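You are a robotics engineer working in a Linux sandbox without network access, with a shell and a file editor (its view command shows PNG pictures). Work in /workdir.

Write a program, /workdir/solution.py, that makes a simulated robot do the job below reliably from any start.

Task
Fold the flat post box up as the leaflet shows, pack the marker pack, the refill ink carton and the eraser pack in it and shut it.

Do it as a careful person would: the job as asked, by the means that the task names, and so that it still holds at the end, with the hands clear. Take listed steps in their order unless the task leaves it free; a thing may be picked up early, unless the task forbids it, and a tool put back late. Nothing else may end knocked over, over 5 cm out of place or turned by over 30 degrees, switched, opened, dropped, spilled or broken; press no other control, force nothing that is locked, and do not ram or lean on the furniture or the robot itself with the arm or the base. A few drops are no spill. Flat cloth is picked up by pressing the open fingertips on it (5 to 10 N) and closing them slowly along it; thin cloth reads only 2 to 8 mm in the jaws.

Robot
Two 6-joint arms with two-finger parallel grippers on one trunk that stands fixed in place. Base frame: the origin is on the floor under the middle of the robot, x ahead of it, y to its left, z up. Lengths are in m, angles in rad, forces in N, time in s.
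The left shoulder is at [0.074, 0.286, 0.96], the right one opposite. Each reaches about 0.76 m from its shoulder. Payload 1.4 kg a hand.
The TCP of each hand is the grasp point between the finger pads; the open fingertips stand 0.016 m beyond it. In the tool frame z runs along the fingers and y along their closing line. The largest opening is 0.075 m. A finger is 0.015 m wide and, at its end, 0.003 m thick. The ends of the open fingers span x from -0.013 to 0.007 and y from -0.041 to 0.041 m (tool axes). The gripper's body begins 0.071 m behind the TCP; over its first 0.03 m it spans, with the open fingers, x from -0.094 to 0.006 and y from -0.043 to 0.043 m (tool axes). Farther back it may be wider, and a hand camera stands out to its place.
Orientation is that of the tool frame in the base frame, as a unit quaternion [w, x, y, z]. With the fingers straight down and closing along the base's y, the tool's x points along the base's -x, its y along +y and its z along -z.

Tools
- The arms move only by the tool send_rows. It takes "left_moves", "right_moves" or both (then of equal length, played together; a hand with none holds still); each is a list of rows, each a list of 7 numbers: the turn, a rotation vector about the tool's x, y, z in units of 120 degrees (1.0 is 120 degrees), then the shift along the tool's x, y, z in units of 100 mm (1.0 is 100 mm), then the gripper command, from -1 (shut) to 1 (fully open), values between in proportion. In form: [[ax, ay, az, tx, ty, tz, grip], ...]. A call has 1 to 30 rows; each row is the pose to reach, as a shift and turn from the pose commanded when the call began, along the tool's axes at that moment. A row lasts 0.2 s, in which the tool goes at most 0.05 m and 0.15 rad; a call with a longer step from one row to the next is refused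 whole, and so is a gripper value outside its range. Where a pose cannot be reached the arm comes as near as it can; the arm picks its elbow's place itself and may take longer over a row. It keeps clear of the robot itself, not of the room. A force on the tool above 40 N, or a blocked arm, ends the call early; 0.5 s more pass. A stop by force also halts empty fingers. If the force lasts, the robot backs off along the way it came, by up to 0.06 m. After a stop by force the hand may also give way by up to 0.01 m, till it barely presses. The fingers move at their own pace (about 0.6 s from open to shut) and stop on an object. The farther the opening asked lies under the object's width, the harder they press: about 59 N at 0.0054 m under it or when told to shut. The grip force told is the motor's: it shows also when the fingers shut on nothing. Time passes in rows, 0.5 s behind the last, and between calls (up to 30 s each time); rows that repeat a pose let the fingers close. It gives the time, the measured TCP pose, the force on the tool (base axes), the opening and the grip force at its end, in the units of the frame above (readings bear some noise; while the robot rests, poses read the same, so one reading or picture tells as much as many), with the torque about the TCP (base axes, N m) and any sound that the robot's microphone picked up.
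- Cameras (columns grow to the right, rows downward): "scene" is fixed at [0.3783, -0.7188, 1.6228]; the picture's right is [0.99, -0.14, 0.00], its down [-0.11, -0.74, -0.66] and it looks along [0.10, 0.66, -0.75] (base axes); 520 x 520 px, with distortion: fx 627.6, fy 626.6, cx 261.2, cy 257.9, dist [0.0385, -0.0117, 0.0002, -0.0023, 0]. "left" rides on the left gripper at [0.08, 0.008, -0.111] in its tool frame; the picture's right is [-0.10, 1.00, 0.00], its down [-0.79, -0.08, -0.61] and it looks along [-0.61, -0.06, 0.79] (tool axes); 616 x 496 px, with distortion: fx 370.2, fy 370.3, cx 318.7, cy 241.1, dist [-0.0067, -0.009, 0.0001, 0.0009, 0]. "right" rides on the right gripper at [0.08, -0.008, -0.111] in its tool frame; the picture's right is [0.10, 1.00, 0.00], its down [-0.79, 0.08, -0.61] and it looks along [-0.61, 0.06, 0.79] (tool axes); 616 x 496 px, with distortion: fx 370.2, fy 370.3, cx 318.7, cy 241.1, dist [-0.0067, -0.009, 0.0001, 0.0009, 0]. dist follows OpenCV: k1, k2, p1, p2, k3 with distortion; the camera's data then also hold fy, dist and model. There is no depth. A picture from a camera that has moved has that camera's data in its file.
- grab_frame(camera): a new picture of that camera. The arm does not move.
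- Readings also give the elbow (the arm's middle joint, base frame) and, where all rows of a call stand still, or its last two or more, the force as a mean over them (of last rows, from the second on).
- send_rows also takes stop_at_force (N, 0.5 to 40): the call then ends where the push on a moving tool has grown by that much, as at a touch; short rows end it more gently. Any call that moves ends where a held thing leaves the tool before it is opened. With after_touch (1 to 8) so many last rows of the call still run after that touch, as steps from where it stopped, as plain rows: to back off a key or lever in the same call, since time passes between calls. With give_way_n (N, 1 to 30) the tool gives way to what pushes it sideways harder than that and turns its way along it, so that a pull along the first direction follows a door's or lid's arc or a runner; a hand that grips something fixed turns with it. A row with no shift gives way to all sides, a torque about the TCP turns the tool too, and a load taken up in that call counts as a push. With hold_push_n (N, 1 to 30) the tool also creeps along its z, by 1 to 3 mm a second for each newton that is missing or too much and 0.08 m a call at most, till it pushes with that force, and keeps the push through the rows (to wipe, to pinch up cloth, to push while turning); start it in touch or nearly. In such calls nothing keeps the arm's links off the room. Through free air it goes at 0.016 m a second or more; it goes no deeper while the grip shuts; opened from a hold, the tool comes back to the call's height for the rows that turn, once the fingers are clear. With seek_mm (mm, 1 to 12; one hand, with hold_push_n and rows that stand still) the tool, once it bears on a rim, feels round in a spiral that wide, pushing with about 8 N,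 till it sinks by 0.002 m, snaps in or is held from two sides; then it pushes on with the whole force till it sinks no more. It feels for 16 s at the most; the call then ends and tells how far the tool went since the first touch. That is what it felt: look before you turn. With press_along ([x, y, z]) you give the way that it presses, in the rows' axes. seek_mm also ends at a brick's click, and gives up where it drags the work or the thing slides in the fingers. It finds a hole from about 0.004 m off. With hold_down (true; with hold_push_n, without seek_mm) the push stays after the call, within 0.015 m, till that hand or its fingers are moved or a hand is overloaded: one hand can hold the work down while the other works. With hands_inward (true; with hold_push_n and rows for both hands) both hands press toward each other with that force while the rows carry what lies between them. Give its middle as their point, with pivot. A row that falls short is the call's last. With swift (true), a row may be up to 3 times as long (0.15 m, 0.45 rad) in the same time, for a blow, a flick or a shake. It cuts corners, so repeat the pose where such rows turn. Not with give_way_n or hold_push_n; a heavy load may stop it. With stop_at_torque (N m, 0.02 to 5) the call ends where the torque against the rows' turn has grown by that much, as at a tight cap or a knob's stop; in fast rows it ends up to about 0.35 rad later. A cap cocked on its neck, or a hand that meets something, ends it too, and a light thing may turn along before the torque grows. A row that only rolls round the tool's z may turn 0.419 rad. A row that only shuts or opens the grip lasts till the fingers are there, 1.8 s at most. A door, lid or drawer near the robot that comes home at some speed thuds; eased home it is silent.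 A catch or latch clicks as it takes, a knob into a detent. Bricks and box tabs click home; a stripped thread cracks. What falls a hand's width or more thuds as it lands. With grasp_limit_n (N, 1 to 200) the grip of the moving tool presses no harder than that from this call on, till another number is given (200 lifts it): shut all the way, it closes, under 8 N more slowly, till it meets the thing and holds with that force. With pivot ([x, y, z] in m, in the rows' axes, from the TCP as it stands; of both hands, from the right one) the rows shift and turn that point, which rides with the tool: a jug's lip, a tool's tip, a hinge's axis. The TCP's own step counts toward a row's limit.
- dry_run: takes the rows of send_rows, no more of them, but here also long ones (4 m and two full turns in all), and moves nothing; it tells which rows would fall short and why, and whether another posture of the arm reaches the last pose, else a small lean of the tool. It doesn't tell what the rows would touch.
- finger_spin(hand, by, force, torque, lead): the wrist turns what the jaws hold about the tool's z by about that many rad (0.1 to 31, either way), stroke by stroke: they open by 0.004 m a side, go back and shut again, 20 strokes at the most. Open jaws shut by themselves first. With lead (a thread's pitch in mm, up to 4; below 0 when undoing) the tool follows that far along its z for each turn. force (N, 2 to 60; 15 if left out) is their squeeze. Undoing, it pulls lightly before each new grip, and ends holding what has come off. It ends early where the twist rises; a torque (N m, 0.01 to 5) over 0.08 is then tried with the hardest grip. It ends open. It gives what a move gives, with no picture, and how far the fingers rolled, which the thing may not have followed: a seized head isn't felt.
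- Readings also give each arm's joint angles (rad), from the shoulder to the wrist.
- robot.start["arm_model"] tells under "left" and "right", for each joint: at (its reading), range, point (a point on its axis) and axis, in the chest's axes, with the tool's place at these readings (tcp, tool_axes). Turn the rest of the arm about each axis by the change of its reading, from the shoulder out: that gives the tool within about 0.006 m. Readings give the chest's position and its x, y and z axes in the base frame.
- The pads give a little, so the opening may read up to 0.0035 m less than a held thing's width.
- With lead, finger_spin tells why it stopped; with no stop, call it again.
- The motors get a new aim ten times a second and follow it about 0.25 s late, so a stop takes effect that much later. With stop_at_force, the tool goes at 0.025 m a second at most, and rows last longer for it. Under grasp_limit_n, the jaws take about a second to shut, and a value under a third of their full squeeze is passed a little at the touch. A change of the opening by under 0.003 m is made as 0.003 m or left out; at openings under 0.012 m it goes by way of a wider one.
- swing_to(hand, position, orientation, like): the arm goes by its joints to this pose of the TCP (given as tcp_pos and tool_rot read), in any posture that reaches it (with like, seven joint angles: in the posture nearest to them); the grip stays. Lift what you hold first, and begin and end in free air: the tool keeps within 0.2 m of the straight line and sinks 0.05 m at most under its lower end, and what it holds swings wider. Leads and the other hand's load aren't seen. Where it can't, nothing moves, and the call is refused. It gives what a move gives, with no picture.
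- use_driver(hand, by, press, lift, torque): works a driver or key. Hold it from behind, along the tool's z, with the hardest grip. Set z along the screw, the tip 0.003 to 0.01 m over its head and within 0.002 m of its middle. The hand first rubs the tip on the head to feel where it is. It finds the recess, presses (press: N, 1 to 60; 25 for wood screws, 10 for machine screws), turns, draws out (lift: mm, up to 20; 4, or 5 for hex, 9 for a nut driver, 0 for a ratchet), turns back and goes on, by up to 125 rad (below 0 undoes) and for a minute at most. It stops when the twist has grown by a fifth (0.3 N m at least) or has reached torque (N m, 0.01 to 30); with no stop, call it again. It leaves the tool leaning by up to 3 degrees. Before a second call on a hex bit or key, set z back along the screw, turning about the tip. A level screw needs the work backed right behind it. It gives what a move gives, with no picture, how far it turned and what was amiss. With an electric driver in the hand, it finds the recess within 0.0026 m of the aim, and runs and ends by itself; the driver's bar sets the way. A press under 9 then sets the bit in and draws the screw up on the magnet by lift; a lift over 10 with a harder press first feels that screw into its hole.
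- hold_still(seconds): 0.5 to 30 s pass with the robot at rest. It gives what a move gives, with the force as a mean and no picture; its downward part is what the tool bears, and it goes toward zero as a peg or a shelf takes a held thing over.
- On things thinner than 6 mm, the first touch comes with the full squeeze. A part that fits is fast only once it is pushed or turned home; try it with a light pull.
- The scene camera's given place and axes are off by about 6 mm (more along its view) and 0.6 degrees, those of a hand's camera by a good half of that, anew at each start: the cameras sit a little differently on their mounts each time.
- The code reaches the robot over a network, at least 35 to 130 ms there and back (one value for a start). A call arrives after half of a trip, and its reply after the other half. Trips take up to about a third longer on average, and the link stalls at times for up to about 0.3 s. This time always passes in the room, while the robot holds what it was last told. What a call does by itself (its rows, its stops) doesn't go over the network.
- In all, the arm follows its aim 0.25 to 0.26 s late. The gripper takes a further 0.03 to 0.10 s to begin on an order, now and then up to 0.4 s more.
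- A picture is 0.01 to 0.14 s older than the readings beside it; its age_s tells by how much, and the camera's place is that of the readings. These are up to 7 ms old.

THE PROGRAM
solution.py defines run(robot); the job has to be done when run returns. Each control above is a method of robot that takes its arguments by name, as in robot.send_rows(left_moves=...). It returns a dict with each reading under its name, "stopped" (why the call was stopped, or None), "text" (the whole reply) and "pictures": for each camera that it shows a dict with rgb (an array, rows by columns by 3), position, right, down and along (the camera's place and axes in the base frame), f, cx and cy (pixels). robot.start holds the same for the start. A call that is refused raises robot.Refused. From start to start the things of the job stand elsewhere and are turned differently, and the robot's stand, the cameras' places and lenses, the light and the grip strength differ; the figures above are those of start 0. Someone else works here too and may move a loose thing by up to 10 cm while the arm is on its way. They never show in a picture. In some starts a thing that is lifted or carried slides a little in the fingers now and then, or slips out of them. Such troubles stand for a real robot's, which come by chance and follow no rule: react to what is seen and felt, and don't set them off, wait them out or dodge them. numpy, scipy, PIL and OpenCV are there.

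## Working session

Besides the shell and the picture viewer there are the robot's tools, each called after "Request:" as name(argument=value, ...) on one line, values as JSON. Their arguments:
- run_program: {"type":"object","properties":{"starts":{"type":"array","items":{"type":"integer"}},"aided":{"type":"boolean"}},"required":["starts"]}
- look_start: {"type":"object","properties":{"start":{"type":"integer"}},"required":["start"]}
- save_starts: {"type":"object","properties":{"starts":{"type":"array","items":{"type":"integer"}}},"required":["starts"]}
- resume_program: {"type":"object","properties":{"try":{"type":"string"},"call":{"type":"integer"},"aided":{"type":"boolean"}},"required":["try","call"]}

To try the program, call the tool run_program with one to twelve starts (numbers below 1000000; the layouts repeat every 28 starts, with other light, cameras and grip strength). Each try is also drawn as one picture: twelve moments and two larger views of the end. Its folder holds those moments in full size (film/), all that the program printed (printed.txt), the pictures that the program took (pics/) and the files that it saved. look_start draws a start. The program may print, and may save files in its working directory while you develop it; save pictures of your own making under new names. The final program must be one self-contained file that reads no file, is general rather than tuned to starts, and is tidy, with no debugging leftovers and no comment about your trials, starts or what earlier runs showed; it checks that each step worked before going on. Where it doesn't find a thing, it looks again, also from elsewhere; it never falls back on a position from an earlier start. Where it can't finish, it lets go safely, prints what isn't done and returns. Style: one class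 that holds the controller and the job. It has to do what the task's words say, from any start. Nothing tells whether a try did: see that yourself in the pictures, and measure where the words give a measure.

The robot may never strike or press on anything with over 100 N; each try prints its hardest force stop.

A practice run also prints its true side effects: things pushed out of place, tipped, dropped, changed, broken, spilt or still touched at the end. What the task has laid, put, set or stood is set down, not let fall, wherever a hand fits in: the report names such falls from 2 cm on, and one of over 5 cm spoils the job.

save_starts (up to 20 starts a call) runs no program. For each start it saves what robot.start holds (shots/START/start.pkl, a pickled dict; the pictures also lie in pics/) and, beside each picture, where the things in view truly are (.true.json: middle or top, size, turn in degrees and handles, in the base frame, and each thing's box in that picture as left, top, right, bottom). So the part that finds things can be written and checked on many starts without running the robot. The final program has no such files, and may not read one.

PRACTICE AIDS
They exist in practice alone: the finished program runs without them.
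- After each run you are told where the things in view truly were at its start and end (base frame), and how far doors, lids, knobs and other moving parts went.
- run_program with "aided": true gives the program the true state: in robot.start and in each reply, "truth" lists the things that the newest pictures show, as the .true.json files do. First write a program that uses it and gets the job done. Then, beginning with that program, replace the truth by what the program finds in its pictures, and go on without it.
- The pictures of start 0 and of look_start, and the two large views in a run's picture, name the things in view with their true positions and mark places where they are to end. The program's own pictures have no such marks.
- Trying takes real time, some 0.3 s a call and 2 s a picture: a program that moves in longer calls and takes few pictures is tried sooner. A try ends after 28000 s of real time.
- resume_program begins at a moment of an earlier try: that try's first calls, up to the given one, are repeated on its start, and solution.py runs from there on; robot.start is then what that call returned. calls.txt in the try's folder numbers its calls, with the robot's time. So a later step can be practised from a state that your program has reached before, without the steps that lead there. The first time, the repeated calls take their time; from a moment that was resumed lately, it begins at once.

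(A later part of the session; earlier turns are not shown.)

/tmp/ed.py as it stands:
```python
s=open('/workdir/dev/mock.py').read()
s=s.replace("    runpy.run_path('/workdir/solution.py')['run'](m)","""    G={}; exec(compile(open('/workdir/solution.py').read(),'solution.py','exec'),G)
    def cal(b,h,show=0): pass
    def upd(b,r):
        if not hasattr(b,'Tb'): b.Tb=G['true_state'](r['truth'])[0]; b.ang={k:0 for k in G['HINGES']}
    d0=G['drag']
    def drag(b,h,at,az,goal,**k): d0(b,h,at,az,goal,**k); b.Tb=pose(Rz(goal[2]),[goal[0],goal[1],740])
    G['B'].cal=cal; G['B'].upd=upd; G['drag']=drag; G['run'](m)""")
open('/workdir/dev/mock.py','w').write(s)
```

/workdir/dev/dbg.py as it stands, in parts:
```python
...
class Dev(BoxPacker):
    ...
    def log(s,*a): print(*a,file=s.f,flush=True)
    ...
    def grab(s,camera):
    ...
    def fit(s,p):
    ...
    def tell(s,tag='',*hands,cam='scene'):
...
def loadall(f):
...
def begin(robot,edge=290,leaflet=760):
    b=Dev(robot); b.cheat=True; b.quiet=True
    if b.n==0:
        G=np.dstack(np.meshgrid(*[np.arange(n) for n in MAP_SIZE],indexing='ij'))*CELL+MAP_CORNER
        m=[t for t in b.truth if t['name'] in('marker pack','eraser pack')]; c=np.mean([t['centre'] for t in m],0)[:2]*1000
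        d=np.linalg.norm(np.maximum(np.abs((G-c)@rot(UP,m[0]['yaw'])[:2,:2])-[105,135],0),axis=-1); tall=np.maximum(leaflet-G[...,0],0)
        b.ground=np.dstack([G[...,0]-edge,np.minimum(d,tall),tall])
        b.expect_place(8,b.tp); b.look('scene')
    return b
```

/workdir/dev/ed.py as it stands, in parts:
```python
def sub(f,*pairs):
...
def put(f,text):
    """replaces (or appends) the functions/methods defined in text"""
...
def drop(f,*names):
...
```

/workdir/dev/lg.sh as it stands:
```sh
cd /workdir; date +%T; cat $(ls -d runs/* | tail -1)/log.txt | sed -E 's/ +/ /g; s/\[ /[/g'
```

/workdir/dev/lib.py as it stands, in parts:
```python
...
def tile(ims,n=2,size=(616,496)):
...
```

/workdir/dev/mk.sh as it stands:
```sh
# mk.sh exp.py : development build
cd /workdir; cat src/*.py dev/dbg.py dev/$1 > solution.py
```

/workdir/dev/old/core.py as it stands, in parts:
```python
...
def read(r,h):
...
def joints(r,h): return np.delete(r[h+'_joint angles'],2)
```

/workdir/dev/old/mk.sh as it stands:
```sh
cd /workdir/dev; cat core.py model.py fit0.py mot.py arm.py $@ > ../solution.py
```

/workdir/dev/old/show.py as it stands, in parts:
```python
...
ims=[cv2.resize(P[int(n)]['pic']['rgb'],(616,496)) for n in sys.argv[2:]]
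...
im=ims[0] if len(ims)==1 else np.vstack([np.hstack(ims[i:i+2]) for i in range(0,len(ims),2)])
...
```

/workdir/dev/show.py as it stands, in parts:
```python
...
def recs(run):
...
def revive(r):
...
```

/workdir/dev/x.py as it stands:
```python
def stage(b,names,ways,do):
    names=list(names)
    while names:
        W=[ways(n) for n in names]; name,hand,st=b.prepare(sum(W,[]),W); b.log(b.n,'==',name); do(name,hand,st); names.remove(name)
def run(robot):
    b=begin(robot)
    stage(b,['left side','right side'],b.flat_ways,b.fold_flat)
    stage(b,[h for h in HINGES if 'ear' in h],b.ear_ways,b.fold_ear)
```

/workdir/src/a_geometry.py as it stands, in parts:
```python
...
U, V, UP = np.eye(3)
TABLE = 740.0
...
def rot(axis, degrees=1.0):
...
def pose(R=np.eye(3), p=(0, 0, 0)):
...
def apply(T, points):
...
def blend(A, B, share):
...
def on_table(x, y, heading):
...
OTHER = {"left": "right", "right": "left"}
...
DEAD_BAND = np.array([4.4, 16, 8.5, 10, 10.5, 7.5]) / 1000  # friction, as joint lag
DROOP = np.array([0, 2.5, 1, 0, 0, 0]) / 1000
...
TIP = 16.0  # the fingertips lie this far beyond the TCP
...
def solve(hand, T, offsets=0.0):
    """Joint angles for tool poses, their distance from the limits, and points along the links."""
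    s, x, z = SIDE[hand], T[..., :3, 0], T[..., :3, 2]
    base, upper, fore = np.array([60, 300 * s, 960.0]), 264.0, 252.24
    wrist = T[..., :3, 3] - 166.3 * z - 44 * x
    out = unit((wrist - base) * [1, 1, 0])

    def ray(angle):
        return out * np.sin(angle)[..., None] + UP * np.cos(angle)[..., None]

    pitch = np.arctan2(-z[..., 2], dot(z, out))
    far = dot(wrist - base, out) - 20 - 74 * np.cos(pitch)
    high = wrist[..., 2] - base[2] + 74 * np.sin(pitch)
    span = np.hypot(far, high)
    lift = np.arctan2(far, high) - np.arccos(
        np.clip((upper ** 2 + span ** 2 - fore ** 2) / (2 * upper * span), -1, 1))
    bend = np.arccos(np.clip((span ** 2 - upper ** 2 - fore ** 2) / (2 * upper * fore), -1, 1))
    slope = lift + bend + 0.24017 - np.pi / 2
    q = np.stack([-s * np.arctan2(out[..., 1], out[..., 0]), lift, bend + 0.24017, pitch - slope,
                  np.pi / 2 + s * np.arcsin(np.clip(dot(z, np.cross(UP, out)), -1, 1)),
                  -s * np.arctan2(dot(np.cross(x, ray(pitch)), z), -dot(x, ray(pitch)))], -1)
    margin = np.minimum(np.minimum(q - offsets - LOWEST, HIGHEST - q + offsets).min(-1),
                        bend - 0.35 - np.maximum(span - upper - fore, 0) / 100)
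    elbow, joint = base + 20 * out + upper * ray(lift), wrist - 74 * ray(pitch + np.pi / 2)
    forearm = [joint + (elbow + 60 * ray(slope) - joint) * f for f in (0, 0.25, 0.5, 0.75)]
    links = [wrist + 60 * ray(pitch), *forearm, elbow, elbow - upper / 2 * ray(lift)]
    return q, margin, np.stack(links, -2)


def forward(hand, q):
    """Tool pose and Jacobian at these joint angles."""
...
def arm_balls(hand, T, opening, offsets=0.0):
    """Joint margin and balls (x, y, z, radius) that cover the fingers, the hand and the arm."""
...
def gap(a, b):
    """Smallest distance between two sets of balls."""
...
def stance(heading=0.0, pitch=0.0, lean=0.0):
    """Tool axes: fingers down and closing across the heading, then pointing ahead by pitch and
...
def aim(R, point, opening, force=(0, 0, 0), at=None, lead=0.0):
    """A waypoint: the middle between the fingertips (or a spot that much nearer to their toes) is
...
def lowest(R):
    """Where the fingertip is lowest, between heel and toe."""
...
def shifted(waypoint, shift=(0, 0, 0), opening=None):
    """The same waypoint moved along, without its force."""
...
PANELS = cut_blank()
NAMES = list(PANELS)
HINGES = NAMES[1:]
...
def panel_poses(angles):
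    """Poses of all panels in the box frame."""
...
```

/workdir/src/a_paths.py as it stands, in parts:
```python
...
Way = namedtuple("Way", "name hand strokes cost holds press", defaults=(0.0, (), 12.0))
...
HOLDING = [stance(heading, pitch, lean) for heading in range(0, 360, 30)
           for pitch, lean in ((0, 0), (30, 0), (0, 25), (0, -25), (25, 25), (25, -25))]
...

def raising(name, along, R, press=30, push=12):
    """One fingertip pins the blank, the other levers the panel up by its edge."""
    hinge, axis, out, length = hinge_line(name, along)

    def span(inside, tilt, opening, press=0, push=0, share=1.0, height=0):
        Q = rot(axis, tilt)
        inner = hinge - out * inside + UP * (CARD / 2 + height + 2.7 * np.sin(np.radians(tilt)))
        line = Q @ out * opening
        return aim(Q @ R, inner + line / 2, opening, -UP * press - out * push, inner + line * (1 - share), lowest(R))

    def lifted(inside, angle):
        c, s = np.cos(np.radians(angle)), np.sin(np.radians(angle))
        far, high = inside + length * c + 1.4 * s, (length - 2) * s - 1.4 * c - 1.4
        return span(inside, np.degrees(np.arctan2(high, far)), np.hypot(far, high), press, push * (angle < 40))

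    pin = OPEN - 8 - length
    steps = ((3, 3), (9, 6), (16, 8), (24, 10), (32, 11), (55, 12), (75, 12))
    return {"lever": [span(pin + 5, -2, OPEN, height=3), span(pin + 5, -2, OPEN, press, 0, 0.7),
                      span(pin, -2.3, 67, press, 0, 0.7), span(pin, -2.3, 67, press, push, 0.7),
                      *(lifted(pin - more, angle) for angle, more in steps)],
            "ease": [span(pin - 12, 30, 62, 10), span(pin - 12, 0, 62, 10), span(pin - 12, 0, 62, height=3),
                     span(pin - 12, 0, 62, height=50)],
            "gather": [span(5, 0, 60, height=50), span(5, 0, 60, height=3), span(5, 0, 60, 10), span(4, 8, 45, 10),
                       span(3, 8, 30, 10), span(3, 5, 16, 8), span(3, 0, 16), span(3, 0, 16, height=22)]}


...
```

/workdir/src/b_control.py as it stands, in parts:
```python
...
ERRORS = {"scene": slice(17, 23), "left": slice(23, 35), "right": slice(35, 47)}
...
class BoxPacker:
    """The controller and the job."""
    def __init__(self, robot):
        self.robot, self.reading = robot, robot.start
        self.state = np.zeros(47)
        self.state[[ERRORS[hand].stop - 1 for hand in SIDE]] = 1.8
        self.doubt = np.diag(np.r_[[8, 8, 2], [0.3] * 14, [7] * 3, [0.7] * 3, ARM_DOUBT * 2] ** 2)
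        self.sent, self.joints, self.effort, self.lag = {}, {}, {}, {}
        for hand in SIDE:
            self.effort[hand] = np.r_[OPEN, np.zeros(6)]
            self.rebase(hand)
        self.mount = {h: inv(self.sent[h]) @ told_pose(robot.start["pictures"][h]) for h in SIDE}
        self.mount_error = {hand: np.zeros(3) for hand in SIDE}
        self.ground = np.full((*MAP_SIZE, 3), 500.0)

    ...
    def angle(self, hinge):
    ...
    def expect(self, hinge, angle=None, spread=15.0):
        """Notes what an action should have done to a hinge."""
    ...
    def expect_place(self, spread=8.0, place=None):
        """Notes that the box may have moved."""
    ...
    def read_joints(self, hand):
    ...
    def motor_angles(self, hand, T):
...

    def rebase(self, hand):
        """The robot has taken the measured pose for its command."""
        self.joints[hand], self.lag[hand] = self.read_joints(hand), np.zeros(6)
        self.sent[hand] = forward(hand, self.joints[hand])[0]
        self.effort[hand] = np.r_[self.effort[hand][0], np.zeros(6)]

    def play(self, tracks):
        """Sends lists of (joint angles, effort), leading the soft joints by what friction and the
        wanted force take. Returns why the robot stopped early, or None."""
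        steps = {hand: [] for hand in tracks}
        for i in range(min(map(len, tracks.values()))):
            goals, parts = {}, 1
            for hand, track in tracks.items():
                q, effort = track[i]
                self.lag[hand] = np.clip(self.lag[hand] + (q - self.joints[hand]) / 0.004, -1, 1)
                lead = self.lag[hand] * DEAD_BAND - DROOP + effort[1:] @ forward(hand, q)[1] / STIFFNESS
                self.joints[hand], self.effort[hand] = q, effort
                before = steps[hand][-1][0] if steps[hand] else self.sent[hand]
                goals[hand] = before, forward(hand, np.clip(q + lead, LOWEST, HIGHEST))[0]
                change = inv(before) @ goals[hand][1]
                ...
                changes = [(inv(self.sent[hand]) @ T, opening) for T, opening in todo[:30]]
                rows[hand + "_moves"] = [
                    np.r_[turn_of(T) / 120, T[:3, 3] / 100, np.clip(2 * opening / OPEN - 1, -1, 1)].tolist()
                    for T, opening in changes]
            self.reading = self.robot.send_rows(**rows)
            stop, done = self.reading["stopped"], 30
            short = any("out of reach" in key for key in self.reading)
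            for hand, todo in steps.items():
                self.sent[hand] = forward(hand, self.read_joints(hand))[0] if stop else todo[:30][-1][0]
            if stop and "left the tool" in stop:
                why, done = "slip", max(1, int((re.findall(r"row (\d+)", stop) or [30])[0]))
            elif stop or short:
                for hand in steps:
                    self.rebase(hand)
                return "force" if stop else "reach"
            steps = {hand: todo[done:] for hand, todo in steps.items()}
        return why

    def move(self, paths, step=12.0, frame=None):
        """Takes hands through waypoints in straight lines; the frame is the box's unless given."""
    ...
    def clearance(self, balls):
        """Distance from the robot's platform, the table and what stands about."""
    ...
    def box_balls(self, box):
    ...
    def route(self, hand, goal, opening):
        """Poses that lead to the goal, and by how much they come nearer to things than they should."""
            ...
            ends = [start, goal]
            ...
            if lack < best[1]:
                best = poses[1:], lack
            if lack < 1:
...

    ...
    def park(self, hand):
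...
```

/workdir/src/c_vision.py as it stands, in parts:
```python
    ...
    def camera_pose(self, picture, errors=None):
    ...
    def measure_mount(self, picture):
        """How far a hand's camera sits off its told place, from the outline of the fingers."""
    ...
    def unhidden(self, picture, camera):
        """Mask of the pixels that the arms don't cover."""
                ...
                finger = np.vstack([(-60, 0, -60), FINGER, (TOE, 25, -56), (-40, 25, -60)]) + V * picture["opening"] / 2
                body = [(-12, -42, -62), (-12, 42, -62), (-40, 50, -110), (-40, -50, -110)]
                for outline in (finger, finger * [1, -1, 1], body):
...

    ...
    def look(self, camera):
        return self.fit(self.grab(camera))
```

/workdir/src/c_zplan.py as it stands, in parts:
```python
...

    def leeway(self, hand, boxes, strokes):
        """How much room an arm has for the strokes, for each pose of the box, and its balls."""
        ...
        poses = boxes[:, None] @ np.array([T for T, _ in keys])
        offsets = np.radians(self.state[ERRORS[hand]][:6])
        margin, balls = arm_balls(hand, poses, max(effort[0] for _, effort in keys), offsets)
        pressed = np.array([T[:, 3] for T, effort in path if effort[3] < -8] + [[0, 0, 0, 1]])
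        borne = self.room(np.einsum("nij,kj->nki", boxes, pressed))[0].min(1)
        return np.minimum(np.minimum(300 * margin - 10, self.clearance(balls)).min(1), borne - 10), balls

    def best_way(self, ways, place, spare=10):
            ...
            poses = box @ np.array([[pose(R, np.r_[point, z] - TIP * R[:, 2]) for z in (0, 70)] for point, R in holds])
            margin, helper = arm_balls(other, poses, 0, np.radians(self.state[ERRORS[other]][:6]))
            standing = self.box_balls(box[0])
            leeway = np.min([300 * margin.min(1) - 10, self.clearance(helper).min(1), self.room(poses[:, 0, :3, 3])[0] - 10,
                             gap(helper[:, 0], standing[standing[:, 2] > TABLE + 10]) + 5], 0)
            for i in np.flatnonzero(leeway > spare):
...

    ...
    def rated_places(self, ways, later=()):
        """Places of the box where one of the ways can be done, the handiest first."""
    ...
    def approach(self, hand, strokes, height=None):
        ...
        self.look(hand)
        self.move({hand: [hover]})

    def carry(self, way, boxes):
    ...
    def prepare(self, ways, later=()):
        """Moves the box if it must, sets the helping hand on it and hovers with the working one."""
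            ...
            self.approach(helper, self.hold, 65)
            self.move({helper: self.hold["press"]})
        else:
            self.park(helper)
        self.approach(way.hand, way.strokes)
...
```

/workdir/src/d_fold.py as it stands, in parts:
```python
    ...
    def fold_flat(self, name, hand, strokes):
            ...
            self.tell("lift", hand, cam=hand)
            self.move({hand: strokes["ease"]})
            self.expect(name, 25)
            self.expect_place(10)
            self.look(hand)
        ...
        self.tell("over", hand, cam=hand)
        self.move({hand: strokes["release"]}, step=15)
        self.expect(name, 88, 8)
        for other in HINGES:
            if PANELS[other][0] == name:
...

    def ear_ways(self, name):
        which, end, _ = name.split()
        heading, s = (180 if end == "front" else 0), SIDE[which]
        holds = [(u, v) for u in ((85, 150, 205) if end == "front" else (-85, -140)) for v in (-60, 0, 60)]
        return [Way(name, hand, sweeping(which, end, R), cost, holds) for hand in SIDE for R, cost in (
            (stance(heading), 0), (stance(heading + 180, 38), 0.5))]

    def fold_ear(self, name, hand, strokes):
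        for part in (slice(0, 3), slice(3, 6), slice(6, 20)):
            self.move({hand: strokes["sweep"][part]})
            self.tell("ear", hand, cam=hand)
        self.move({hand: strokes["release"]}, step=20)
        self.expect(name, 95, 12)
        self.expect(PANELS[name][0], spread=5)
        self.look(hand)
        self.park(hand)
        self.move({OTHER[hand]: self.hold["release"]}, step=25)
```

```bash
cd /workdir && python3 - <<'E'
exec(open('dev/ed.py').read())
put('src/b_control.py','''
    def rebase(self, hand):
        """The robot has taken the pose at which it stopped for its command."""
        self.joints[hand], self.lag[hand] = self.read_joints(hand), np.zeros(6)
        self.sent[hand], self.settled[hand] = forward(hand, self.joints[hand])[0], 0
        self.effort[hand] = np.r_[self.effort[hand][0], np.zeros(6)]

    def travel(self, hand, waypoint, frame=None):
        """Goes to a waypoint through free air."""
        goal, opening = (self.box if frame is None else frame) @ waypoint[0], waypoint[1][0]
        before = self.effort[hand][0]
        poses, lack = self.route(hand, goal, max(opening, before))
        if lack > 15:
            raise RuntimeError(f"no free way for the {hand} arm")
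        poses[-1:] = [blend(poses[-2], goal, f) for f in (0.55, 0.85, 1)]
        self.play({hand: [(self.motor_angles(hand, T), np.r_[opening if i else before, np.zeros(6)])
                          for i, T in enumerate(poses[1:])]})
        self.settle(hand)
''')
sub('src/b_control.py','best = poses[1:], lack','best = poses, lack','''    def play(self''','''    def settle(self, hand):
        """Learns from where a free arm has come to rest what its command and its friction are."""
        q, lead = self.read_joints(hand), self.lag[hand] * DEAD_BAND - DROOP
        self.settled[hand] += 1
        self.sent[hand] = blend(self.sent[hand], forward(hand, q + lead)[0], 1 / min(self.settled[hand], 4))
        self.lag[hand] = np.clip((solve(hand, self.sent[hand])[0] + DROOP - q) / DEAD_BAND, -1, 1)
        self.joints[hand] = q

    def play(self''',
'self.lag = {}, {}, {}, {}','self.lag, self.settled = {}, {}, {}, {}, {}','''            self.rebase(hand)
        self.mount''','''            self.rebase(hand)
            self.settled[hand] = 4
        self.mount''',
'''                self.sent[hand] = forward(hand, self.read_joints(hand))[0] if stop else todo[:30][-1][0]
''','''                self.sent[hand] = todo[:30][-1][0]
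                if stop:
                    self.sent[hand], self.settled[hand] = forward(hand, self.read_joints(hand))[0], 0
''')
drop('src/a_paths.py','sweeping')
put('src/a_paths.py','''
def swinging(which, end, R, start=0, over=160):
    """Pinches an ear and turns it round its corner, nearly up to its side."""
    away, inward = (-U if end == "front" else U), -SIDE[which] * V

    def turned(angle, opening, height=26):
        Q = rot(np.cross(away, inward), angle)
        return aim(Q @ R, 58.3 * away - 91.5 * inward + 43 * Q @ away + height * UP, opening, lead=lowest(R))

    return {"grip": [turned(start, 36), turned(start, 0), turned(start, 0)],
            "swing": [turned(angle, 0) for angle in np.linspace(start, over, 12)] + [turned(over, 0)],
            "release": [turned(angle, 0) for angle in np.linspace(over, 95, 5)]
            + [turned(95, 24), turned(95, 24), turned(95, 24, 75)]}
''')
sub('src/a_paths.py','press=30, push=12','press=27, push=12')
sub('src/c_zplan.py','''self.move({helper: self.hold["press"]})
''','''self.move({helper: self.hold["press"]})
            self.expect_place()
''','''        self.move({hand: [hover]})
''','''        self.move({hand: [hover]}, step=6)
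        self.settle(hand)
''')
put('src/d_fold.py','''
    def ear_ways(self, name):
        which, end, _ = name.split()
        holds = [(u, v) for u in ((85, 150, 205) if end == "front" else (-85, -145)) for v in (-60, 0, 60)]
        return [Way(name, hand, swinging(which, end, stance(heading), self.angle(name)), 0, holds, 10)
                for hand in SIDE for heading in (0, 180)]

    def fold_ear(self, name, hand, strokes):
        self.move({hand: strokes["grip"] + strokes["swing"]})
        self.tell("ear", hand, cam=hand)
        self.move({hand: strokes["release"]}, step=15)
        self.settle(hand)
        self.expect(name, 95, 12)
        self.expect(PANELS[name][0], spread=5)
        self.expect_place()
        self.look(hand)
        self.park(hand)
        self.move({OTHER[hand]: self.hold["release"]}, step=25)
        self.expect_place()
''')
sub('src/d_fold.py','''["ease"]})
''','''["ease"]})
            self.settle(hand)
''','''["release"]}, step=15)
        self.expect(name, 88''','''["release"]}, step=15)
        self.settle(hand)
        self.expect(name, 88''')
sub('src/c_vision.py','''        return self.fit(self.grab(camera))''','''        picture = self.grab(camera)
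        if camera in SIDE and picture["opening"] > 25 and len(self.mount_shifts[camera]) < 7:
            self.mount_shifts[camera].append(self.measure_mount(picture))
            self.mount_error[camera] = np.median(self.mount_shifts[camera], 0)
        return self.fit(picture)''','''body = [(-12, -42, -62), (-12, 42, -62), (-40, 50, -110), (-40, -50, -110)]''','''body = [(8, -78, -60), (8, 78, -60), (8, 78, -120), (8, -78, -120)]''')
sub('src/b_control.py','''        self.ground =''','''        self.mount_shifts = {hand: [] for hand in SIDE}
        self.ground =''')
sub('dev/dbg.py',"b.expect_place(8,b.tp); b.look('scene')","b.expect_place(8,b.tp); [b.look(c) for c in ('scene','left')]")
E
cat > dev/t5.py <<'E'
exec(open('/workdir/dev/show.py').read())
P=recs('021'); ims=[]
for n in (4,46,77,121):
    b,p=revive(P[n]); b.mount_error[p['camera']]=b.measure_mount(p); print(p['opening'],b.mount_error[p['camera']]); im=p['rgb'].copy(); m=b.unhidden(p,b.camera_pose(p)); im[m==0,0]=120; ims.append(im)
tile(ims,2,(462,372))
for h in SIDE: print(h,np.array([revive(r)[0].measure_mount(revive(r)[1]) for r in P.values() if r['pic']['camera']==h and r['pic']['opening']>25][:12]).T)
E
python3 dev/t5.py
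```

```text
75.0 [ 4.1 -2.6 -1.3]
0.0 [ 13.7   2.5 -11.4]
30.0 [2.7 1.5 2.3]
13.100000000000001 [-1.3 -2.5  6.4]
left [[3.1 1.5 3.1 3.8 3.  2.6 2.9 3.  2.  2.7 2.4 1.3]
 [1.5 1.  1.5 1.8 1.4 1.4 1.3 1.4 1.5 1.5 1.4 1.4]
 [1.7 5.5 2.  0.5 2.  2.8 2.3 2.  4.4 2.3 3.1 4.8]]
right [[ 4.1 -1.   4.  -0.9  4.   3.7  3.9  4.   1.5  3.7  4.1  3.9]
 [-2.6 -0.7 -2.5 -0.6 -2.6 -2.6 -2.6 -2.5 -3.2 -2.5 -2.6 -2.6]
 [-1.3  7.6 -1.1  7.4 -1.  -0.4 -0.8 -1.   2.5 -0.6 -1.3 -1. ]]
```

View /workdir/v/a.png

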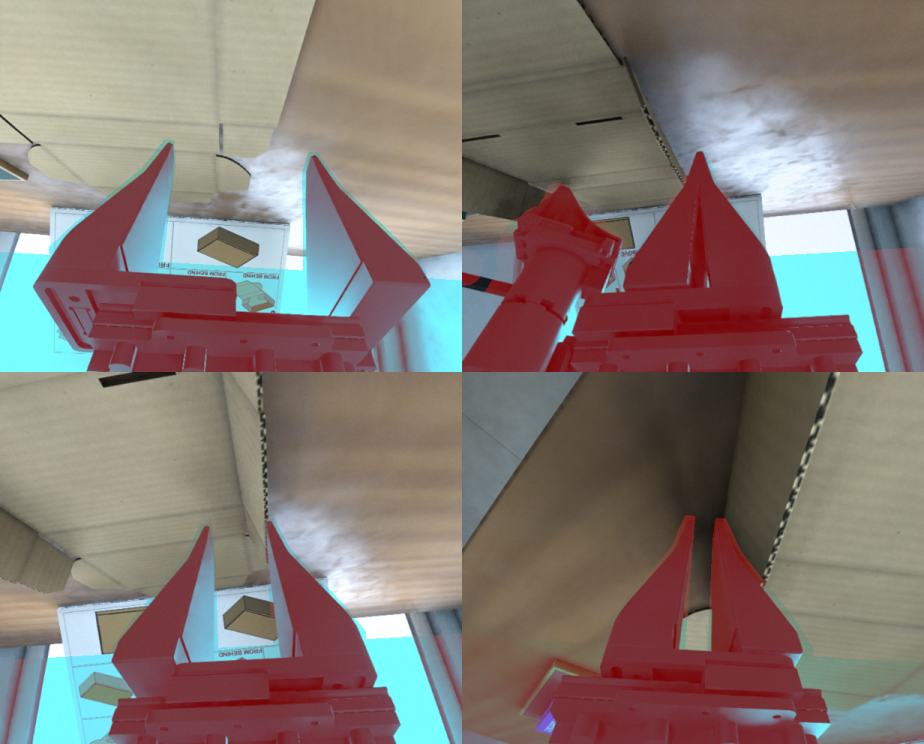

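```bash
cd /workdir && python3 - <<'E'
exec(open('dev/ed.py').read())
sub('src/c_vision.py','[(8, -78, -60), (8, 78, -60), (8, 78, -120), (8, -78, -120)]','[(-1, -62, -61), (-1, 62, -61), (-1, 62, -120), (-1, -62, -120)]')
E
sh dev/mk.sh x.py && time python3 dev/mock.py 0 | cut -c1-100
```

```text
Traceback (most recent call last):
  File "/workdir/dev/mock.py", line 39, in <module>
    run(m); print(open('log.txt').read()[-1500:],'mock ok',m.n,'calls',m.rows/5,'s')
    ~~~^^^
  File "solution.py", line 1075, in run
  File "solution.py", line 1071, in stage
  File "solution.py", line 921, in prepare
RuntimeError: found no place where the arms reach the box

real	1m29.735s
user	1m27.690s
sys	0m1.453s
```

```bash
cd /workdir && cat /tmp/mock/log.txt | cut -c1-120; wc -l src/*.py
```

```text
way right [-0.9 -0.  -0.5  0.5 -0.  -0.9] hold None
3 == left side
carry to [400.  100.    9.7] left
way left [-1.  0. -0.  0.  0. -1.] hold None
16 == right side
carry to [450.  125.   45.7] left
way left [-1.  -0.3 -0.   0.   0.  -1. ] hold ((-145, -60), array([-0. , -1. , -0. ,  0.4,  0. , -0.9]))
33 == left back ear
carry to [425.  250.  -74.3] left
way left [-1.   0.3 -0.   0.  -0.  -1. ] hold ((205, -60), array([-0.9, -0.5, -0. ,  0. ,  0. , -1. ]))
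51 == left front ear
way left [ 1.   0.3 -0.  -0.  -0.  -1. ] hold ((150, -60), array([-0.5, -0.9, -0. , -0.4,  0.2, -0.9]))
61 == right front ear
  321 src/a_geometry.py
   85 src/a_paths.py
  221 src/b_control.py
  183 src/c_vision.py
  124 src/c_zplan.py
   54 src/d_fold.py
  988 total
```

```bash
cd /workdir && python3 - <<'E'
exec(open('dev/ed.py').read())
sub('src/a_paths.py','start=0, over=160','start=22, over=158','turned(start, 36)','turned(start, 70)')
sub('src/d_fold.py','stance(heading), self.angle(name)), 0, holds, 10)\n                for hand in SIDE for heading in (0, 180)]','stance(heading, pitch)), pitch / 50, holds, 10)\n                for hand in SIDE for heading in (0, 180) for pitch in (0, 15)]')
sub('src/c_zplan.py','''                    break
        else:''','''                    break
            else:
                break
        if not way:''')
E
sh dev/mk.sh x.py && time python3 dev/mock.py 0 | cut -c1-100
```

```text
way right [-0.9 -0.  -0.5  0.5 -0.  -0.9] hold None
3 == left side
carry to [400.  100.    9.7] left
way left [-1.  0. -0.  0.  0. -1.] hold None
16 == right side
way left [ 0.9  0.4 -0.  -0.  -0.  -1. ] hold ((150, -60), array([-0.9,  0.2, -0.4,  0.4,  0.4, -0.8
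29 == left front ear
way right [ 0.9 -0.4 -0.  -0.   0.  -1. ] hold ((205, 60), array([-0.4,  0.8, -0.5,  0.2, -0.4, -0.9
42 == right front ear
way left [ 0.9  0.4 -0.  -0.  -0.  -1. ] hold ((-85, -60), array([-0. , -1. , -0. ,  0.4,  0. , -0.9
54 == right back ear
carry to [425.   50.   21.7] left
way left [-0.9  0.4 -0.   0.  -0.  -1. ] hold ((-85, -60), array([ 0.5, -0.9, -0. ,  0.4,  0.2, -0.9
72 == left back ear
 mock ok 78 calls 244.4 s
real	0m9.523s
user	0m8.818s
sys	0m0.606s
```

Request:
run_program(starts=[0], aided=true)

```text
start 0: the program ran to its end; ended at 393 s after 136 calls; force stops 2, the hardest at 40 N; side effects: none; picture: runs/022_start0/film.png
truly, at the start (base frame, m): flat post box middle [0.441, 0.028, 0.741], turned -80.0 degrees; marker pack middle [0.481, -0.239, 0.758], turned 106.0 degrees; flat post box inside top [0.442, 0.029, 0.743], turned -80.0 degrees; refill ink carton middle [0.568, -0.238, 0.76], turned 99.0 degrees; eraser pack middle [0.639, -0.19, 0.757], turned 111.0 degrees; flat post box inner wall middle [0.303, 0.005, 0.741], turned to -0.0 degrees (shut 90.0, open 0.0); flat post box wall top middle [0.329, 0.009, 0.741], turned to -0.0 degrees (shut 90.0, open 0.0); flat post box front wall middle [0.356, 0.014, 0.741], turned to -0.0 degrees (shut 90.0, open 0.0); flat post box left front ear middle [0.335, 0.128, 0.741], turned to -0.0 degrees (shut 90.0, open 0.0); flat post box right front ear middle [0.374, -0.1, 0.741], turned to -0.0 degrees (shut 90.0, open 0.0); flat post box left side middle [0.421, 0.142, 0.741], turned to 0.0 degrees (shut 90.0, open 0.0); flat post box right side middle [0.46, -0.086, 0.741], turned to 0.0 degrees (shut 90.0, open 0.0); flat post box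 back wall middle [0.525, 0.043, 0.741], turned to -0.0 degrees (shut 90.0, open 0.0); flat post box left back ear middle [0.505, 0.156, 0.741], turned to 0.0 degrees (shut 90.0, open 0.0); flat post box right back ear middle [0.544, -0.071, 0.741], turned to 0.0 degrees (shut 90.0, open 0.0); flat post box lid middle [0.605, 0.056, 0.741], turned to -0.0 degrees (shut 90.0, open 0.0)
truly, at the end (base frame, m): flat post box middle [0.402, 0.079, 0.742], turned -84.0 degrees; marker pack middle [0.481, -0.239, 0.758], turned 106.0 degrees; flat post box inside top [0.403, 0.079, 0.743], turned -84.0 degrees; refill ink carton middle [0.568, -0.238, 0.76], turned 99.0 degrees; eraser pack middle [0.639, -0.19, 0.757], turned 111.0 degrees; flat post box left lid wing middle [0.559, 0.201, 0.742], turned to 1.2 degrees (shut 90.0, open 0.0); flat post box left back ear middle [0.455, 0.164, 0.776], turned to 82.1 degrees (shut 90.0, open 0.0); flat post box lid middle [0.567, 0.097, 0.741], turned to 1.0 degrees (shut 90.0, open 0.0); flat post box back wall middle [0.487, 0.088, 0.742], turned to -1.4 degrees (shut 90.0, open 0.0); flat post box lid flap middle [0.643, 0.105, 0.742], turned to 0.6 degrees (shut 90.0, open 0.0); flat post box left side middle [0.391, 0.181, 0.764], turned to 63.6 degrees (shut 90.0, open 0.0); flat post box right back ear middle [0.471, 0.014, 0.773], turned to 81.1 degrees (shut 90.0, open 0.0); flat post box right lid wing middle [0.581, -0.007, 0.742], turned to 0.6 degrees (shut 90.0, open 0.0); flat post box left front ear middle [0.329, 0.148, 0.776], turned to 77.8 degrees (shut 90.0, open 0.0); flat post box right side middle [0.412, -0.018, 0.765], turned to 73.8 degrees (shut 90.0, open 0.0); flat post box right front ear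 middle [0.347, 0.003, 0.773], turned to 82.3 degrees (shut 90.0, open 0.0)
truly, parts that move: flat post box inner wall turns from 90 (shut) to 0 (open) degrees: -0 at the start, -0.1 to 0.3 on the way, 0.2 at the end; flat post box wall top turns from 90 (shut) to 0 (open) degrees: -0 at the start, -0.1 to 0.4 on the way, 0.3 at the end; flat post box front wall turns from 90 (shut) to 0 (open) degrees: -0 at the start, -0 to 2.2 on the way, 0.9 at the end; flat post box left front ear turns from 90 (shut) to 0 (open) degrees: -0 at the start, -17.4 to 149.3 on the way, 77.8 at the end; flat post box right front ear turns from 90 (shut) to 0 (open) degrees: -0 at the start, -3.7 to 156.6 on the way, 82.3 at the end; flat post box left side turns from 90 (shut) to 0 (open) degrees: 0 at the start, 0 to 142.3 on the way, 63.6 at the end; flat post box right side turns from 90 (shut) to 0 (open) degrees: 0 at the start, 0 to 136.4 on the way, 73.8 at the end; flat post box back wall turns from 90 (shut) to 0 (open) degrees: -0 at the start, -4.6 to 0.6 on the way, -1.4 at the end
```

```bash
sh /workdir/dev/lg.sh | cut -c1-150
```

```text
11:47:14
2 look l 0.86 [4.4 -0. 0.2] 
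way right [-0.9 -0. -0.5 0.5 -0. -0.9] hold None
6 == left side
9 lift r [2.1 90. 19.6] F [1 2 22] w48/0N [441. 30. 10.] ls=20
11 look r 0.82 [0.6 0.8 0.1] ls=20(20)
 ## 12 ['stopped in row 30 (right hand): the force on the tool passed its limit at 40 N (the readings are from after the stop); the commanded pose is 
13 lift r [3.4 94. 28.7] F [3 0 1] w50/2N [443. 40. 10.] ls=78
15 look r 0.81 [-0.7 -1.9 0. ] ls=43(44)
 ## 17 ['stopped in row 12 (right hand): the arm was blocked; the commanded pose is now the measured one'] 
18 over r [0.1 86.1 20.9] F [0 -1 6] w3/59N [456. 28. 7.] lfe=-17 ls=142 rs=5 lbe=-17 tilt=5
20 look r 0.82 [-0.3 1.2 0.3] ls=79(79) lfe=-10(-4) lbe=-5(-4)
carry to [400. 100. 11.8] left
way left [-1. 0. -0. 0. 0. -1.] hold None
30 == right side
33 lift l [-1.5 -87. 20. ] F [0 6 26] w45/0N [398. 103. 11.] lfe=-4 ls=79 rs=3 lbe=-4
35 look l 0.83 [0.3 -0.5 -0.1] rs=5(3)
38 lift l [-4. -99.6 21.1] F [0 1 24] w48/0N [399. 104. 11.] lfe=-4 ls=78 rs=17 lbe=-4
40 look l 0.84 [1. -0.5 -0.1] rs=19(17)
43 lift l [-0.4 -95.6 19.3] F [1 0 23] w46/0N [400. 103. 11.] lfe=-4 ls=78 rs=37 lbe=-4
45 look l 0.81 [0.9 -0.1 0.2] rs=33(33)
48 over l [-1. -85.9 2. ] F [0 0 30] w8/59N [398. 122. 15.] lfe=-4 rfe=-4 ls=78 rs=136 lbe=-4 rbe=-4
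50 look l 0.79 [0.2 -0.5 -0.1] rs=74(74) rfe=-10?(-1) rbe=-1(-1)
way left [0.9 0.4 -0. -0. -0. -1. ] hold ((150, -60), array([-0.9, 0.2, -0.4, 0.4, 0.4, -0.8]))
 ## 55 ['stopped in row 8 (right hand): the force on the tool passed its limit at 40 N (the readings are from after the stop); the commanded pose is n
59 == left front ear
62 ear l [-14. 67. 24.1] F [3 -2 0] w2/59N [403. 121. 19.] lfe=149 ls=90 rs=63 lbe=-4 rbe=-5
64 look l 0.82 [-0.6 -0.7 -0. ] ls=77(78) lfe=78(78) rs=73(63)
way left [0.9 0.4 -0. -0. -0. -1. ] hold ((-85, 0), array([0.5, -0.9, -0. , 0.4, 0.2, -0.9]))
74 == right back ear
77 ear l [15.6 -68.6 23.4] F [3 -2 0] w2/59N [410. 122. 15.] lfe=78 ls=78 rs=88 lbe=-4 rbe=153
79 look l 0.80 [0. 0.4 0.1] rs=70(73) rbe=81(82)
carry to [425. 125. 26.9] left
way left [-0.9 0.4 -0. 0. -0. -1. ] hold ((-85, -60), array([0.5, -0.9, -0. , 0.4, 0.2, -0.9]))
99 == left back ear
102 ear l [15.1 76. 24. ] F [4 -4 -2] w2/59N [428. 122. 25.] lfe=78 ls=89 rs=73 lbe=157 rbe=81
104 look l 0.83 [-0.7 2.2 0.2] ls=75(76) lbe=84(82)
carry to [400. 100. 0.9] left
 ## 112 ['stopped in row 12 (left hand): the held thing left the tool; the commanded pose is now the measured one'] 
115 look l 0.18 FAILED [-45.4 47.1 -17.9] ls=75(63)
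carry to [400. 75. 6.8] left
way right [0.9 -0.4 -0. -0. 0. -1. ] hold ((150, 60), array([0. , 0.9, -0.5, -0. , -0.5, -0.9]))
128 look r 0.80 [-2.1 3.8 0.3] 
129 == right front ear
132 ear r [-18.7 -73.1 24.7] F [6 3 -1] w2/58N [402. 79. 6.] lfe=78 rfe=157 ls=64 rs=90 back=-5 lbe=82 rbe=81 lid=3
134 look r 0.82 [-1.7 0.6 0.2] rs=73(74) rfe=82(82)
```

```bash
cd /workdir && python3 - <<'E'
exec(open('dev/ed.py').read())
put('src/a_paths.py','''
def on_panel(name, point, **angles):
    """Where a point of the flat blank is when the hinges have these angles."""
    return apply(panel_poses([angles.get(hinge, 0) for hinge in HINGES])[NAMES.index(name)], point)


def with_finger(R, side, point, opening, force=(0, 0, 0)):
    """A waypoint with the tip of the finger that lies toward that side at the point."""
    across = R[:, 1] * np.sign(R[:, 1] @ side)
    return aim(R, point - across * opening / 2, opening, force, np.asarray(point), lowest(R))


def rolling(R):
    """Levers the front wall up by its far edge and pushes its upper half over."""
    ramp = rot(V, -25) @ R

    def behind(front, top, opening, force=(0, 0, 0), u=-150):
        return with_finger(ramp, -U, on_panel("inner", (u, 0, 0), front=front, top=top), opening, force)

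    return {"lever": [with_finger(ramp, -U, (-167, 0, 3), 30), behind(0, 0, 30, -4 * UP, -167),
                      behind(0, 0, 30, 14 * U - 2 * UP, -164), behind(8, 0, 30, 14 * U + 2 * UP, -164),
                      behind(22, 0, 30, 8 * U + 3 * UP, -160), behind(40, 0, 30, 3 * U + 2 * UP)],
            "raise": [behind(front, 0, 24, 3 * U) for front in (55, 70, 90)],
            "over": [behind(92, top, 20, rot(V, top) @ U * 7) for top in (15, 35, 55, 75, 90)],
            "release": [behind(92, 45, 20), behind(70, 45, 20), behind(40, 40, 20), shifted(behind(40, 40, 20), 50 * UP)]}
''')
put('src/d_fold.py','''
    def front_ways(self, name):
        holds = [(5, v) for v in (-50, 0, 50)]
        return [Way(name, hand, rolling(stance(heading, pitch)), pitch / 50, holds, 22)
                for hand in SIDE for heading in (90, -90) for pitch in (0, 15, 30)]
''')
E
cat >> dev/dbg.py <<'E'
def stage(b,names,ways,do):
    names=list(names)
    while names:
        W=[ways(n) for n in names]; name,hand,st=b.prepare(sum(W,[]),W); b.log(b.n,'==',name); do(name,hand,st); names.remove(name)
def steps(b,h,tag,path,cam='scene',each=False):
    for p in ([[w] for w in path] if each else [path]): b.move({h:p}); b.tell(tag,h,cam=cam)
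E
cat > dev/x.py <<'E'
def run(robot):
    b=begin(robot)
    _,h,S=b.prepare(b.front_ways('front'))
    for k in S: steps(b,h,k,S[k],each=k=='over')
E
sh dev/mk.sh x.py && time python3 dev/mock.py 022 136 | cut -c1-130
```

```text
Traceback (most recent call last):
  File "/workdir/dev/mock.py", line 39, in <module>
    run(m); print(open('log.txt').read()[-1500:],'mock ok',m.n,'calls',m.rows/5,'s')
    ~~~^^^
  File "solution.py", line 1110, in run
  File "solution.py", line 949, in prepare
RuntimeError: found no place where the arms reach the box

real	0m43.387s
user	0m42.777s
sys	0m0.571s
```

```bash
cd /workdir && cat >> dev/lib.py <<'E'
def state(run,n=9999):
    x=[x for x in loadall(sorted(glob.glob('/workdir/runs/%s*/state.pkl'%run))[-1]) if x['vars']['n']<=n][-1]
    b=BoxPacker.__new__(BoxPacker); b.__dict__.update(x['vars']); b.log=print; return b
E
cat > dev/t4.py <<'E'
exec(open('/workdir/dev/lib.py').read())
b=state('022'); W=b.front_ways('front'); P=b.rated_places(W); print(len(P))
for place in list(P[:3])+[(400,100,90),(400,130,60),(380,60,0)]:
  box=on_table(*place)[None]
  for i,way in enumerate(W):
    l,balls=b.leeway(way.hand,box,way.strokes)
    if l[0]<10: continue
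    other=OTHER[way.hand]; holds=[(p,R) for p in way.holds for R in HOLDING]
    poses = box @ np.array([[pose(R, np.r_[point, z] - TIP * R[:, 2]) for z in (0, 70)] for point, R in holds])
    margin, helper = arm_balls(other, poses, 0); st=b.box_balls(box[0])
    C=np.array([300 * margin.min(1) - 10, b.clearance(helper).min(1),gap(helper[:, 0], st[st[:, 2] > TABLE + 10]) + 5,gap(helper[:,0],balls[0].reshape(-1,4))-10]); k=C.min(0).argmax()
    print(place,way.hand,i%6,l,C[:,k],holds[k][0],holds[k][1][:,2])
E
python3 dev/t4.py
```

```text
1709
[450.   75.    6.3] left 3 [56.6] [ 15.8  38.3   6.9 -11.9] (5, -50) [-0.1  0.6 -0.8]
[450.   75.    6.3] left 4 [50.1] [15.8 38.3  6.9 14.4] (5, -50) [-0.1  0.6 -0.8]
[450.   75.    6.3] left 5 [46.2] [310.4  58.2   7.7  15.4] (5, -50) [ 0.4  0.4 -0.8]
[450.   75.    6.3] right 0 [47.] [199.2  58.2   6.   -2.9] (5, 50) [-0.1 -0.6 -0.8]
[450.   75.    6.3] right 1 [49.7] [199.2  58.2   6.   14.4] (5, 50) [-0.1 -0.6 -0.8]
[450.   75.    6.3] right 2 [56.6] [261.   58.2  13.4  15.4] (5, 50) [ 0.4 -0.4 -0.8]
[450.  100.    6.3] left 3 [56.6] [ 10.2  58.8 -16.  -18.3] (5, -50) [ 0.   0.4 -0.9]
[450.  100.    6.3] left 4 [50.1] [192.5  58.2   5.5   7.8] (5, -50) [ 0.2  0.5 -0.8]
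[450.  100.    6.3] left 5 [44.7] [285.5  58.2   7.7  15.4] (5, -50) [ 0.4  0.4 -0.8]
[450.  100.    6.3] right 0 [47.] [189.3  58.2   6.   -2.6] (5, 50) [-0.1 -0.6 -0.8]
[450.  100.    6.3] right 1 [49.7] [189.3  58.2   6.   14.4] (5, 50) [-0.1 -0.6 -0.8]
[450.  100.    6.3] right 2 [56.6] [253.2  58.2  13.4  15.4] (5, 50) [ 0.4 -0.4 -0.8]
[450.  125.    6.3] left 3 [56.6] [161.4  58.2   5.5 -16.1] (5, -50) [ 0.2  0.5 -0.8]
[450.  125.    6.3] left 4 [50.1] [161.4  58.2   5.5   7.8] (5, -50) [ 0.2  0.5 -0.8]
[450.  125.    6.3] left 5 [43.2] [257.3  58.2   7.7  15.4] (5, -50) [ 0.4  0.4 -0.8]
[450.  125.    6.3] right 1 [49.7] [177.9  58.2   6.   14.4] (5, 50) [-0.1 -0.6 -0.8]
[450.  125.    6.3] right 2 [56.6] [248.1  58.2  13.4  15.4] (5, 50) [ 0.4 -0.4 -0.8]
(400, 100, 90) right 3 [26.] [133.8  58.2  11.2  13. ] (5, 50) [-0.4 -0.4 -0.8]
(400, 100, 90) right 4 [35.1] [134.3  58.2   6.   22.5] (5, 50) [-0.1 -0.6 -0.8]
(400, 100, 90) right 5 [39.7] [134.3  58.2   6.   15.9] (5, 50) [-0.1 -0.6 -0.8]
(400, 130, 60) left 3 [36.6] [151.2  58.8  -6.4 -56.6] (5, 50) [ 0.4 -0.2 -0.9]
(400, 130, 60) left 4 [52.1] [151.2  58.8  -6.4 -59.2] (5, 50) [ 0.4 -0.2 -0.9]
(400, 130, 60) left 5 [37.3] [171.9  58.2   6.5 -38.5] (5, -50) [ 0.6  0.1 -0.8]
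(400, 130, 60) right 0 [68.2] [173.2  58.2   2.   11.8] (5, -50) [-0.5 -0.2 -0.8]
(400, 130, 60) right 1 [55.4] [144.2  58.2   6.   14.4] (5, 50) [-0.1 -0.6 -0.8]
(400, 130, 60) right 3 [67.] [56.9 58.2 11.2 26.3] (5, 50) [-0.4 -0.4 -0.8]
(400, 130, 60) right 4 [52.1] [144.2  58.2   6.   22.5] (5, 50) [-0.1 -0.6 -0.8]
(400, 130, 60) right 5 [37.3] [144.2  58.2   6.   15.9] (5, 50) [-0.1 -0.6 -0.8]
```

```bash
cd /workdir && python3 - <<'E'
exec(open('dev/ed.py').read())
sub('src/c_zplan.py','TABLE + 10]) + 5]','TABLE + 10]) + 17]')
E
sh dev/mk.sh x.py && time python3 dev/mock.py 022 136 | cut -c1-130
```

```text
call 142 right at limit [0.54, 1.33, 0.4, 1.3, 0.97, -0.55]
call 143 right at limit [0.53, 1.3, 0.38, 1.33, 0.99, -0.53]
call 144 right at limit [0.54, 1.56, 0.59, 1.1, 1.09, -0.58]
resumed 022_start0 136
carry to [450.   75.    6.3] left
way left [ 0.1  1.  -0.2  0.4 -0.3 -0.9] hold ((5, -50), array([-0.6, -0.7, -0.4, -0.1,  0.6, -0.8]))
 mock ok 154 calls 36.8 s
real	0m3.235s
user	0m2.980s
sys	0m0.385s
```

```bash
cd /workdir && python3 - <<'E'
exec(open('dev/ed.py').read())
sub('src/a_geometry.py','bend - 0.35 - np.maximum(span - upper - fore, 0) / 100)','(upper + fore - 6 - span) / 180)')
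sub('src/c_zplan.py','''        offsets = np.radians(self.state[ERRORS[hand]][:6])
        margin, balls = arm_balls(hand, poses, max(effort[0] for _, effort in keys), offsets)
''','''        ease, balls = self.ease(hand, poses, max(effort[0] for _, effort in keys))
''','np.minimum(np.minimum(300 * margin - 10, self.clearance(balls)).min(1), borne - 10)','np.minimum(ease, borne - 10)',
'margin, helper = arm_balls(other, poses, 0, np.radians(self.state[ERRORS[other]][:6]))','ease, helper = self.ease(other, poses, 0)',
'300 * margin.min(1) - 10, self.clearance(helper).min(1), ','ease, ',
'''    def leeway(''','''    def ease(self, hand, poses, opening):
        """Room to the joints' limits and to things for each row of tool poses, and the arm's balls."""
        errors = self.state[ERRORS[hand]]
        margin, balls = arm_balls(hand, pose(p=(*-errors[6:8], 0)) @ poses, opening, np.radians(errors[:6]))
        balls[..., :2] += errors[6:8]
        return np.minimum(300 * margin - 10, self.clearance(balls)).min(-1), balls

    def leeway(''')
E
sh dev/mk.sh x.py && time python3 dev/mock.py 022 136 | cut -c1-130
```

```text
resumed 022_start0 136
carry to [450.   75.    6.3] left
way right [ 0.1 -1.  -0.2  0.4  0.3 -0.9] hold ((5, 50), array([-0.6,  0.7, -0.4, -0.1, -0.6, -0.8]))
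 mock ok 153 calls 30.6 s
real	0m3.142s
user	0m2.960s
sys	0m0.360s
```

Request:
resume_program(try="022_start0", call=136, aided=true)

```text
start 0: the program ran to its end; ended at 439 s after 29 calls; force stops 2, the hardest at 40 N; side effects: post box is still touched; picture: runs/023_start0/film.png
truly, at the start (base frame, m): flat post box middle [0.441, 0.028, 0.741], turned -80.0 degrees; marker pack middle [0.481, -0.239, 0.758], turned 106.0 degrees; flat post box inside top [0.442, 0.029, 0.743], turned -80.0 degrees; refill ink carton middle [0.568, -0.238, 0.76], turned 99.0 degrees; eraser pack middle [0.639, -0.19, 0.757], turned 111.0 degrees; flat post box inner wall middle [0.303, 0.005, 0.741], turned to -0.0 degrees (shut 90.0, open 0.0); flat post box wall top middle [0.329, 0.009, 0.741], turned to -0.0 degrees (shut 90.0, open 0.0); flat post box front wall middle [0.356, 0.014, 0.741], turned to -0.0 degrees (shut 90.0, open 0.0); flat post box left front ear middle [0.335, 0.128, 0.741], turned to -0.0 degrees (shut 90.0, open 0.0); flat post box right front ear middle [0.374, -0.1, 0.741], turned to -0.0 degrees (shut 90.0, open 0.0); flat post box left side middle [0.421, 0.142, 0.741], turned to 0.0 degrees (shut 90.0, open 0.0); flat post box right side middle [0.46, -0.086, 0.741], turned to 0.0 degrees (shut 90.0, open 0.0); flat post box back wall middle [0.525, 0.043, 0.741], turned to -0.0 degrees (shut 90.0, open 0.0); flat post box left back ear middle [0.505, 0.156, 0.741], turned to 0.0 degrees (shut 90.0, open 0.0); flat post box right back ear middle [0.544, -0.071, 0.741], turned to 0.0 degrees (shut 90.0, open 0.0); flat post box lid middle [0.605, 0.056, 0.741], turned to -0.0 degrees (shut 90.0, open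 0.0)
truly, at the end (base frame, m): flat post box middle [0.452, 0.077, 0.741], turned -84.0 degrees; marker pack middle [0.481, -0.239, 0.758], turned 106.0 degrees; flat post box inside top [0.454, 0.077, 0.743], turned -84.0 degrees; refill ink carton middle [0.568, -0.238, 0.76], turned 99.0 degrees; eraser pack middle [0.639, -0.19, 0.757], turned 111.0 degrees; flat post box left side middle [0.442, 0.176, 0.764], turned to 69.2 degrees (shut 90.0, open 0.0); flat post box left back ear middle [0.506, 0.158, 0.773], turned to 81.9 degrees (shut 90.0, open 0.0); flat post box inner wall middle [0.359, 0.066, 0.811], turned to 1.5 degrees (shut 90.0, open 0.0); flat post box left front ear middle [0.381, 0.142, 0.774], turned to 78.4 degrees (shut 90.0, open 0.0); flat post box back wall middle [0.538, 0.086, 0.742], turned to 0.0 degrees (shut 90.0, open 0.0); flat post box wall top middle [0.363, 0.067, 0.785], turned to 22.9 degrees (shut 90.0, open 0.0); flat post box front wall middle [0.378, 0.068, 0.761], turned to 55.4 degrees (shut 90.0, open 0.0); flat post box right back ear middle [0.522, 0.009, 0.773], turned to 81.1 degrees (shut 90.0, open 0.0); flat post box right front ear middle [0.398, -0.003, 0.774], turned to 82.3 degrees (shut 90.0, open 0.0); flat post box right side middle [0.463, -0.023, 0.764], turned to 69.3 degrees (shut 90.0, open 0.0); flat post box lid middle [0.618, 0.094, 0.742], turned to -0.0 degrees (shut 90.0, open 0.0)
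truly, parts that move: flat post box inner wall turns from 90 (shut) to 0 (open) degrees: -0 at the start, -0.1 to 13.5 on the way, 1.5 at the end; flat post box wall top turns from 90 (shut) to 0 (open) degrees: -0 at the start, -0.1 to 49.3 on the way, 22.9 at the end; flat post box front wall turns from 90 (shut) to 0 (open) degrees: -0 at the start, -0 to 101.4 on the way, 55.4 at the end; flat post box left front ear turns from 90 (shut) to 0 (open) degrees: -0 at the start, -17.4 to 149.3 on the way, 78.4 at the end; flat post box right front ear turns from 90 (shut) to 0 (open) degrees: -0 at the start, -3.7 to 156.6 on the way, 82.3 at the end; flat post box left side turns from 90 (shut) to 0 (open) degrees: 0 at the start, 0 to 142.3 on the way, 69.2 at the end; flat post box right side turns from 90 (shut) to 0 (open) degrees: 0 at the start, 0 to 136.4 on the way, 69.3 at the end; flat post box back wall turns from 90 (shut) to 0 (open) degrees: -0 at the start, -4.6 to 0.6 on the way, 0 at the end
```

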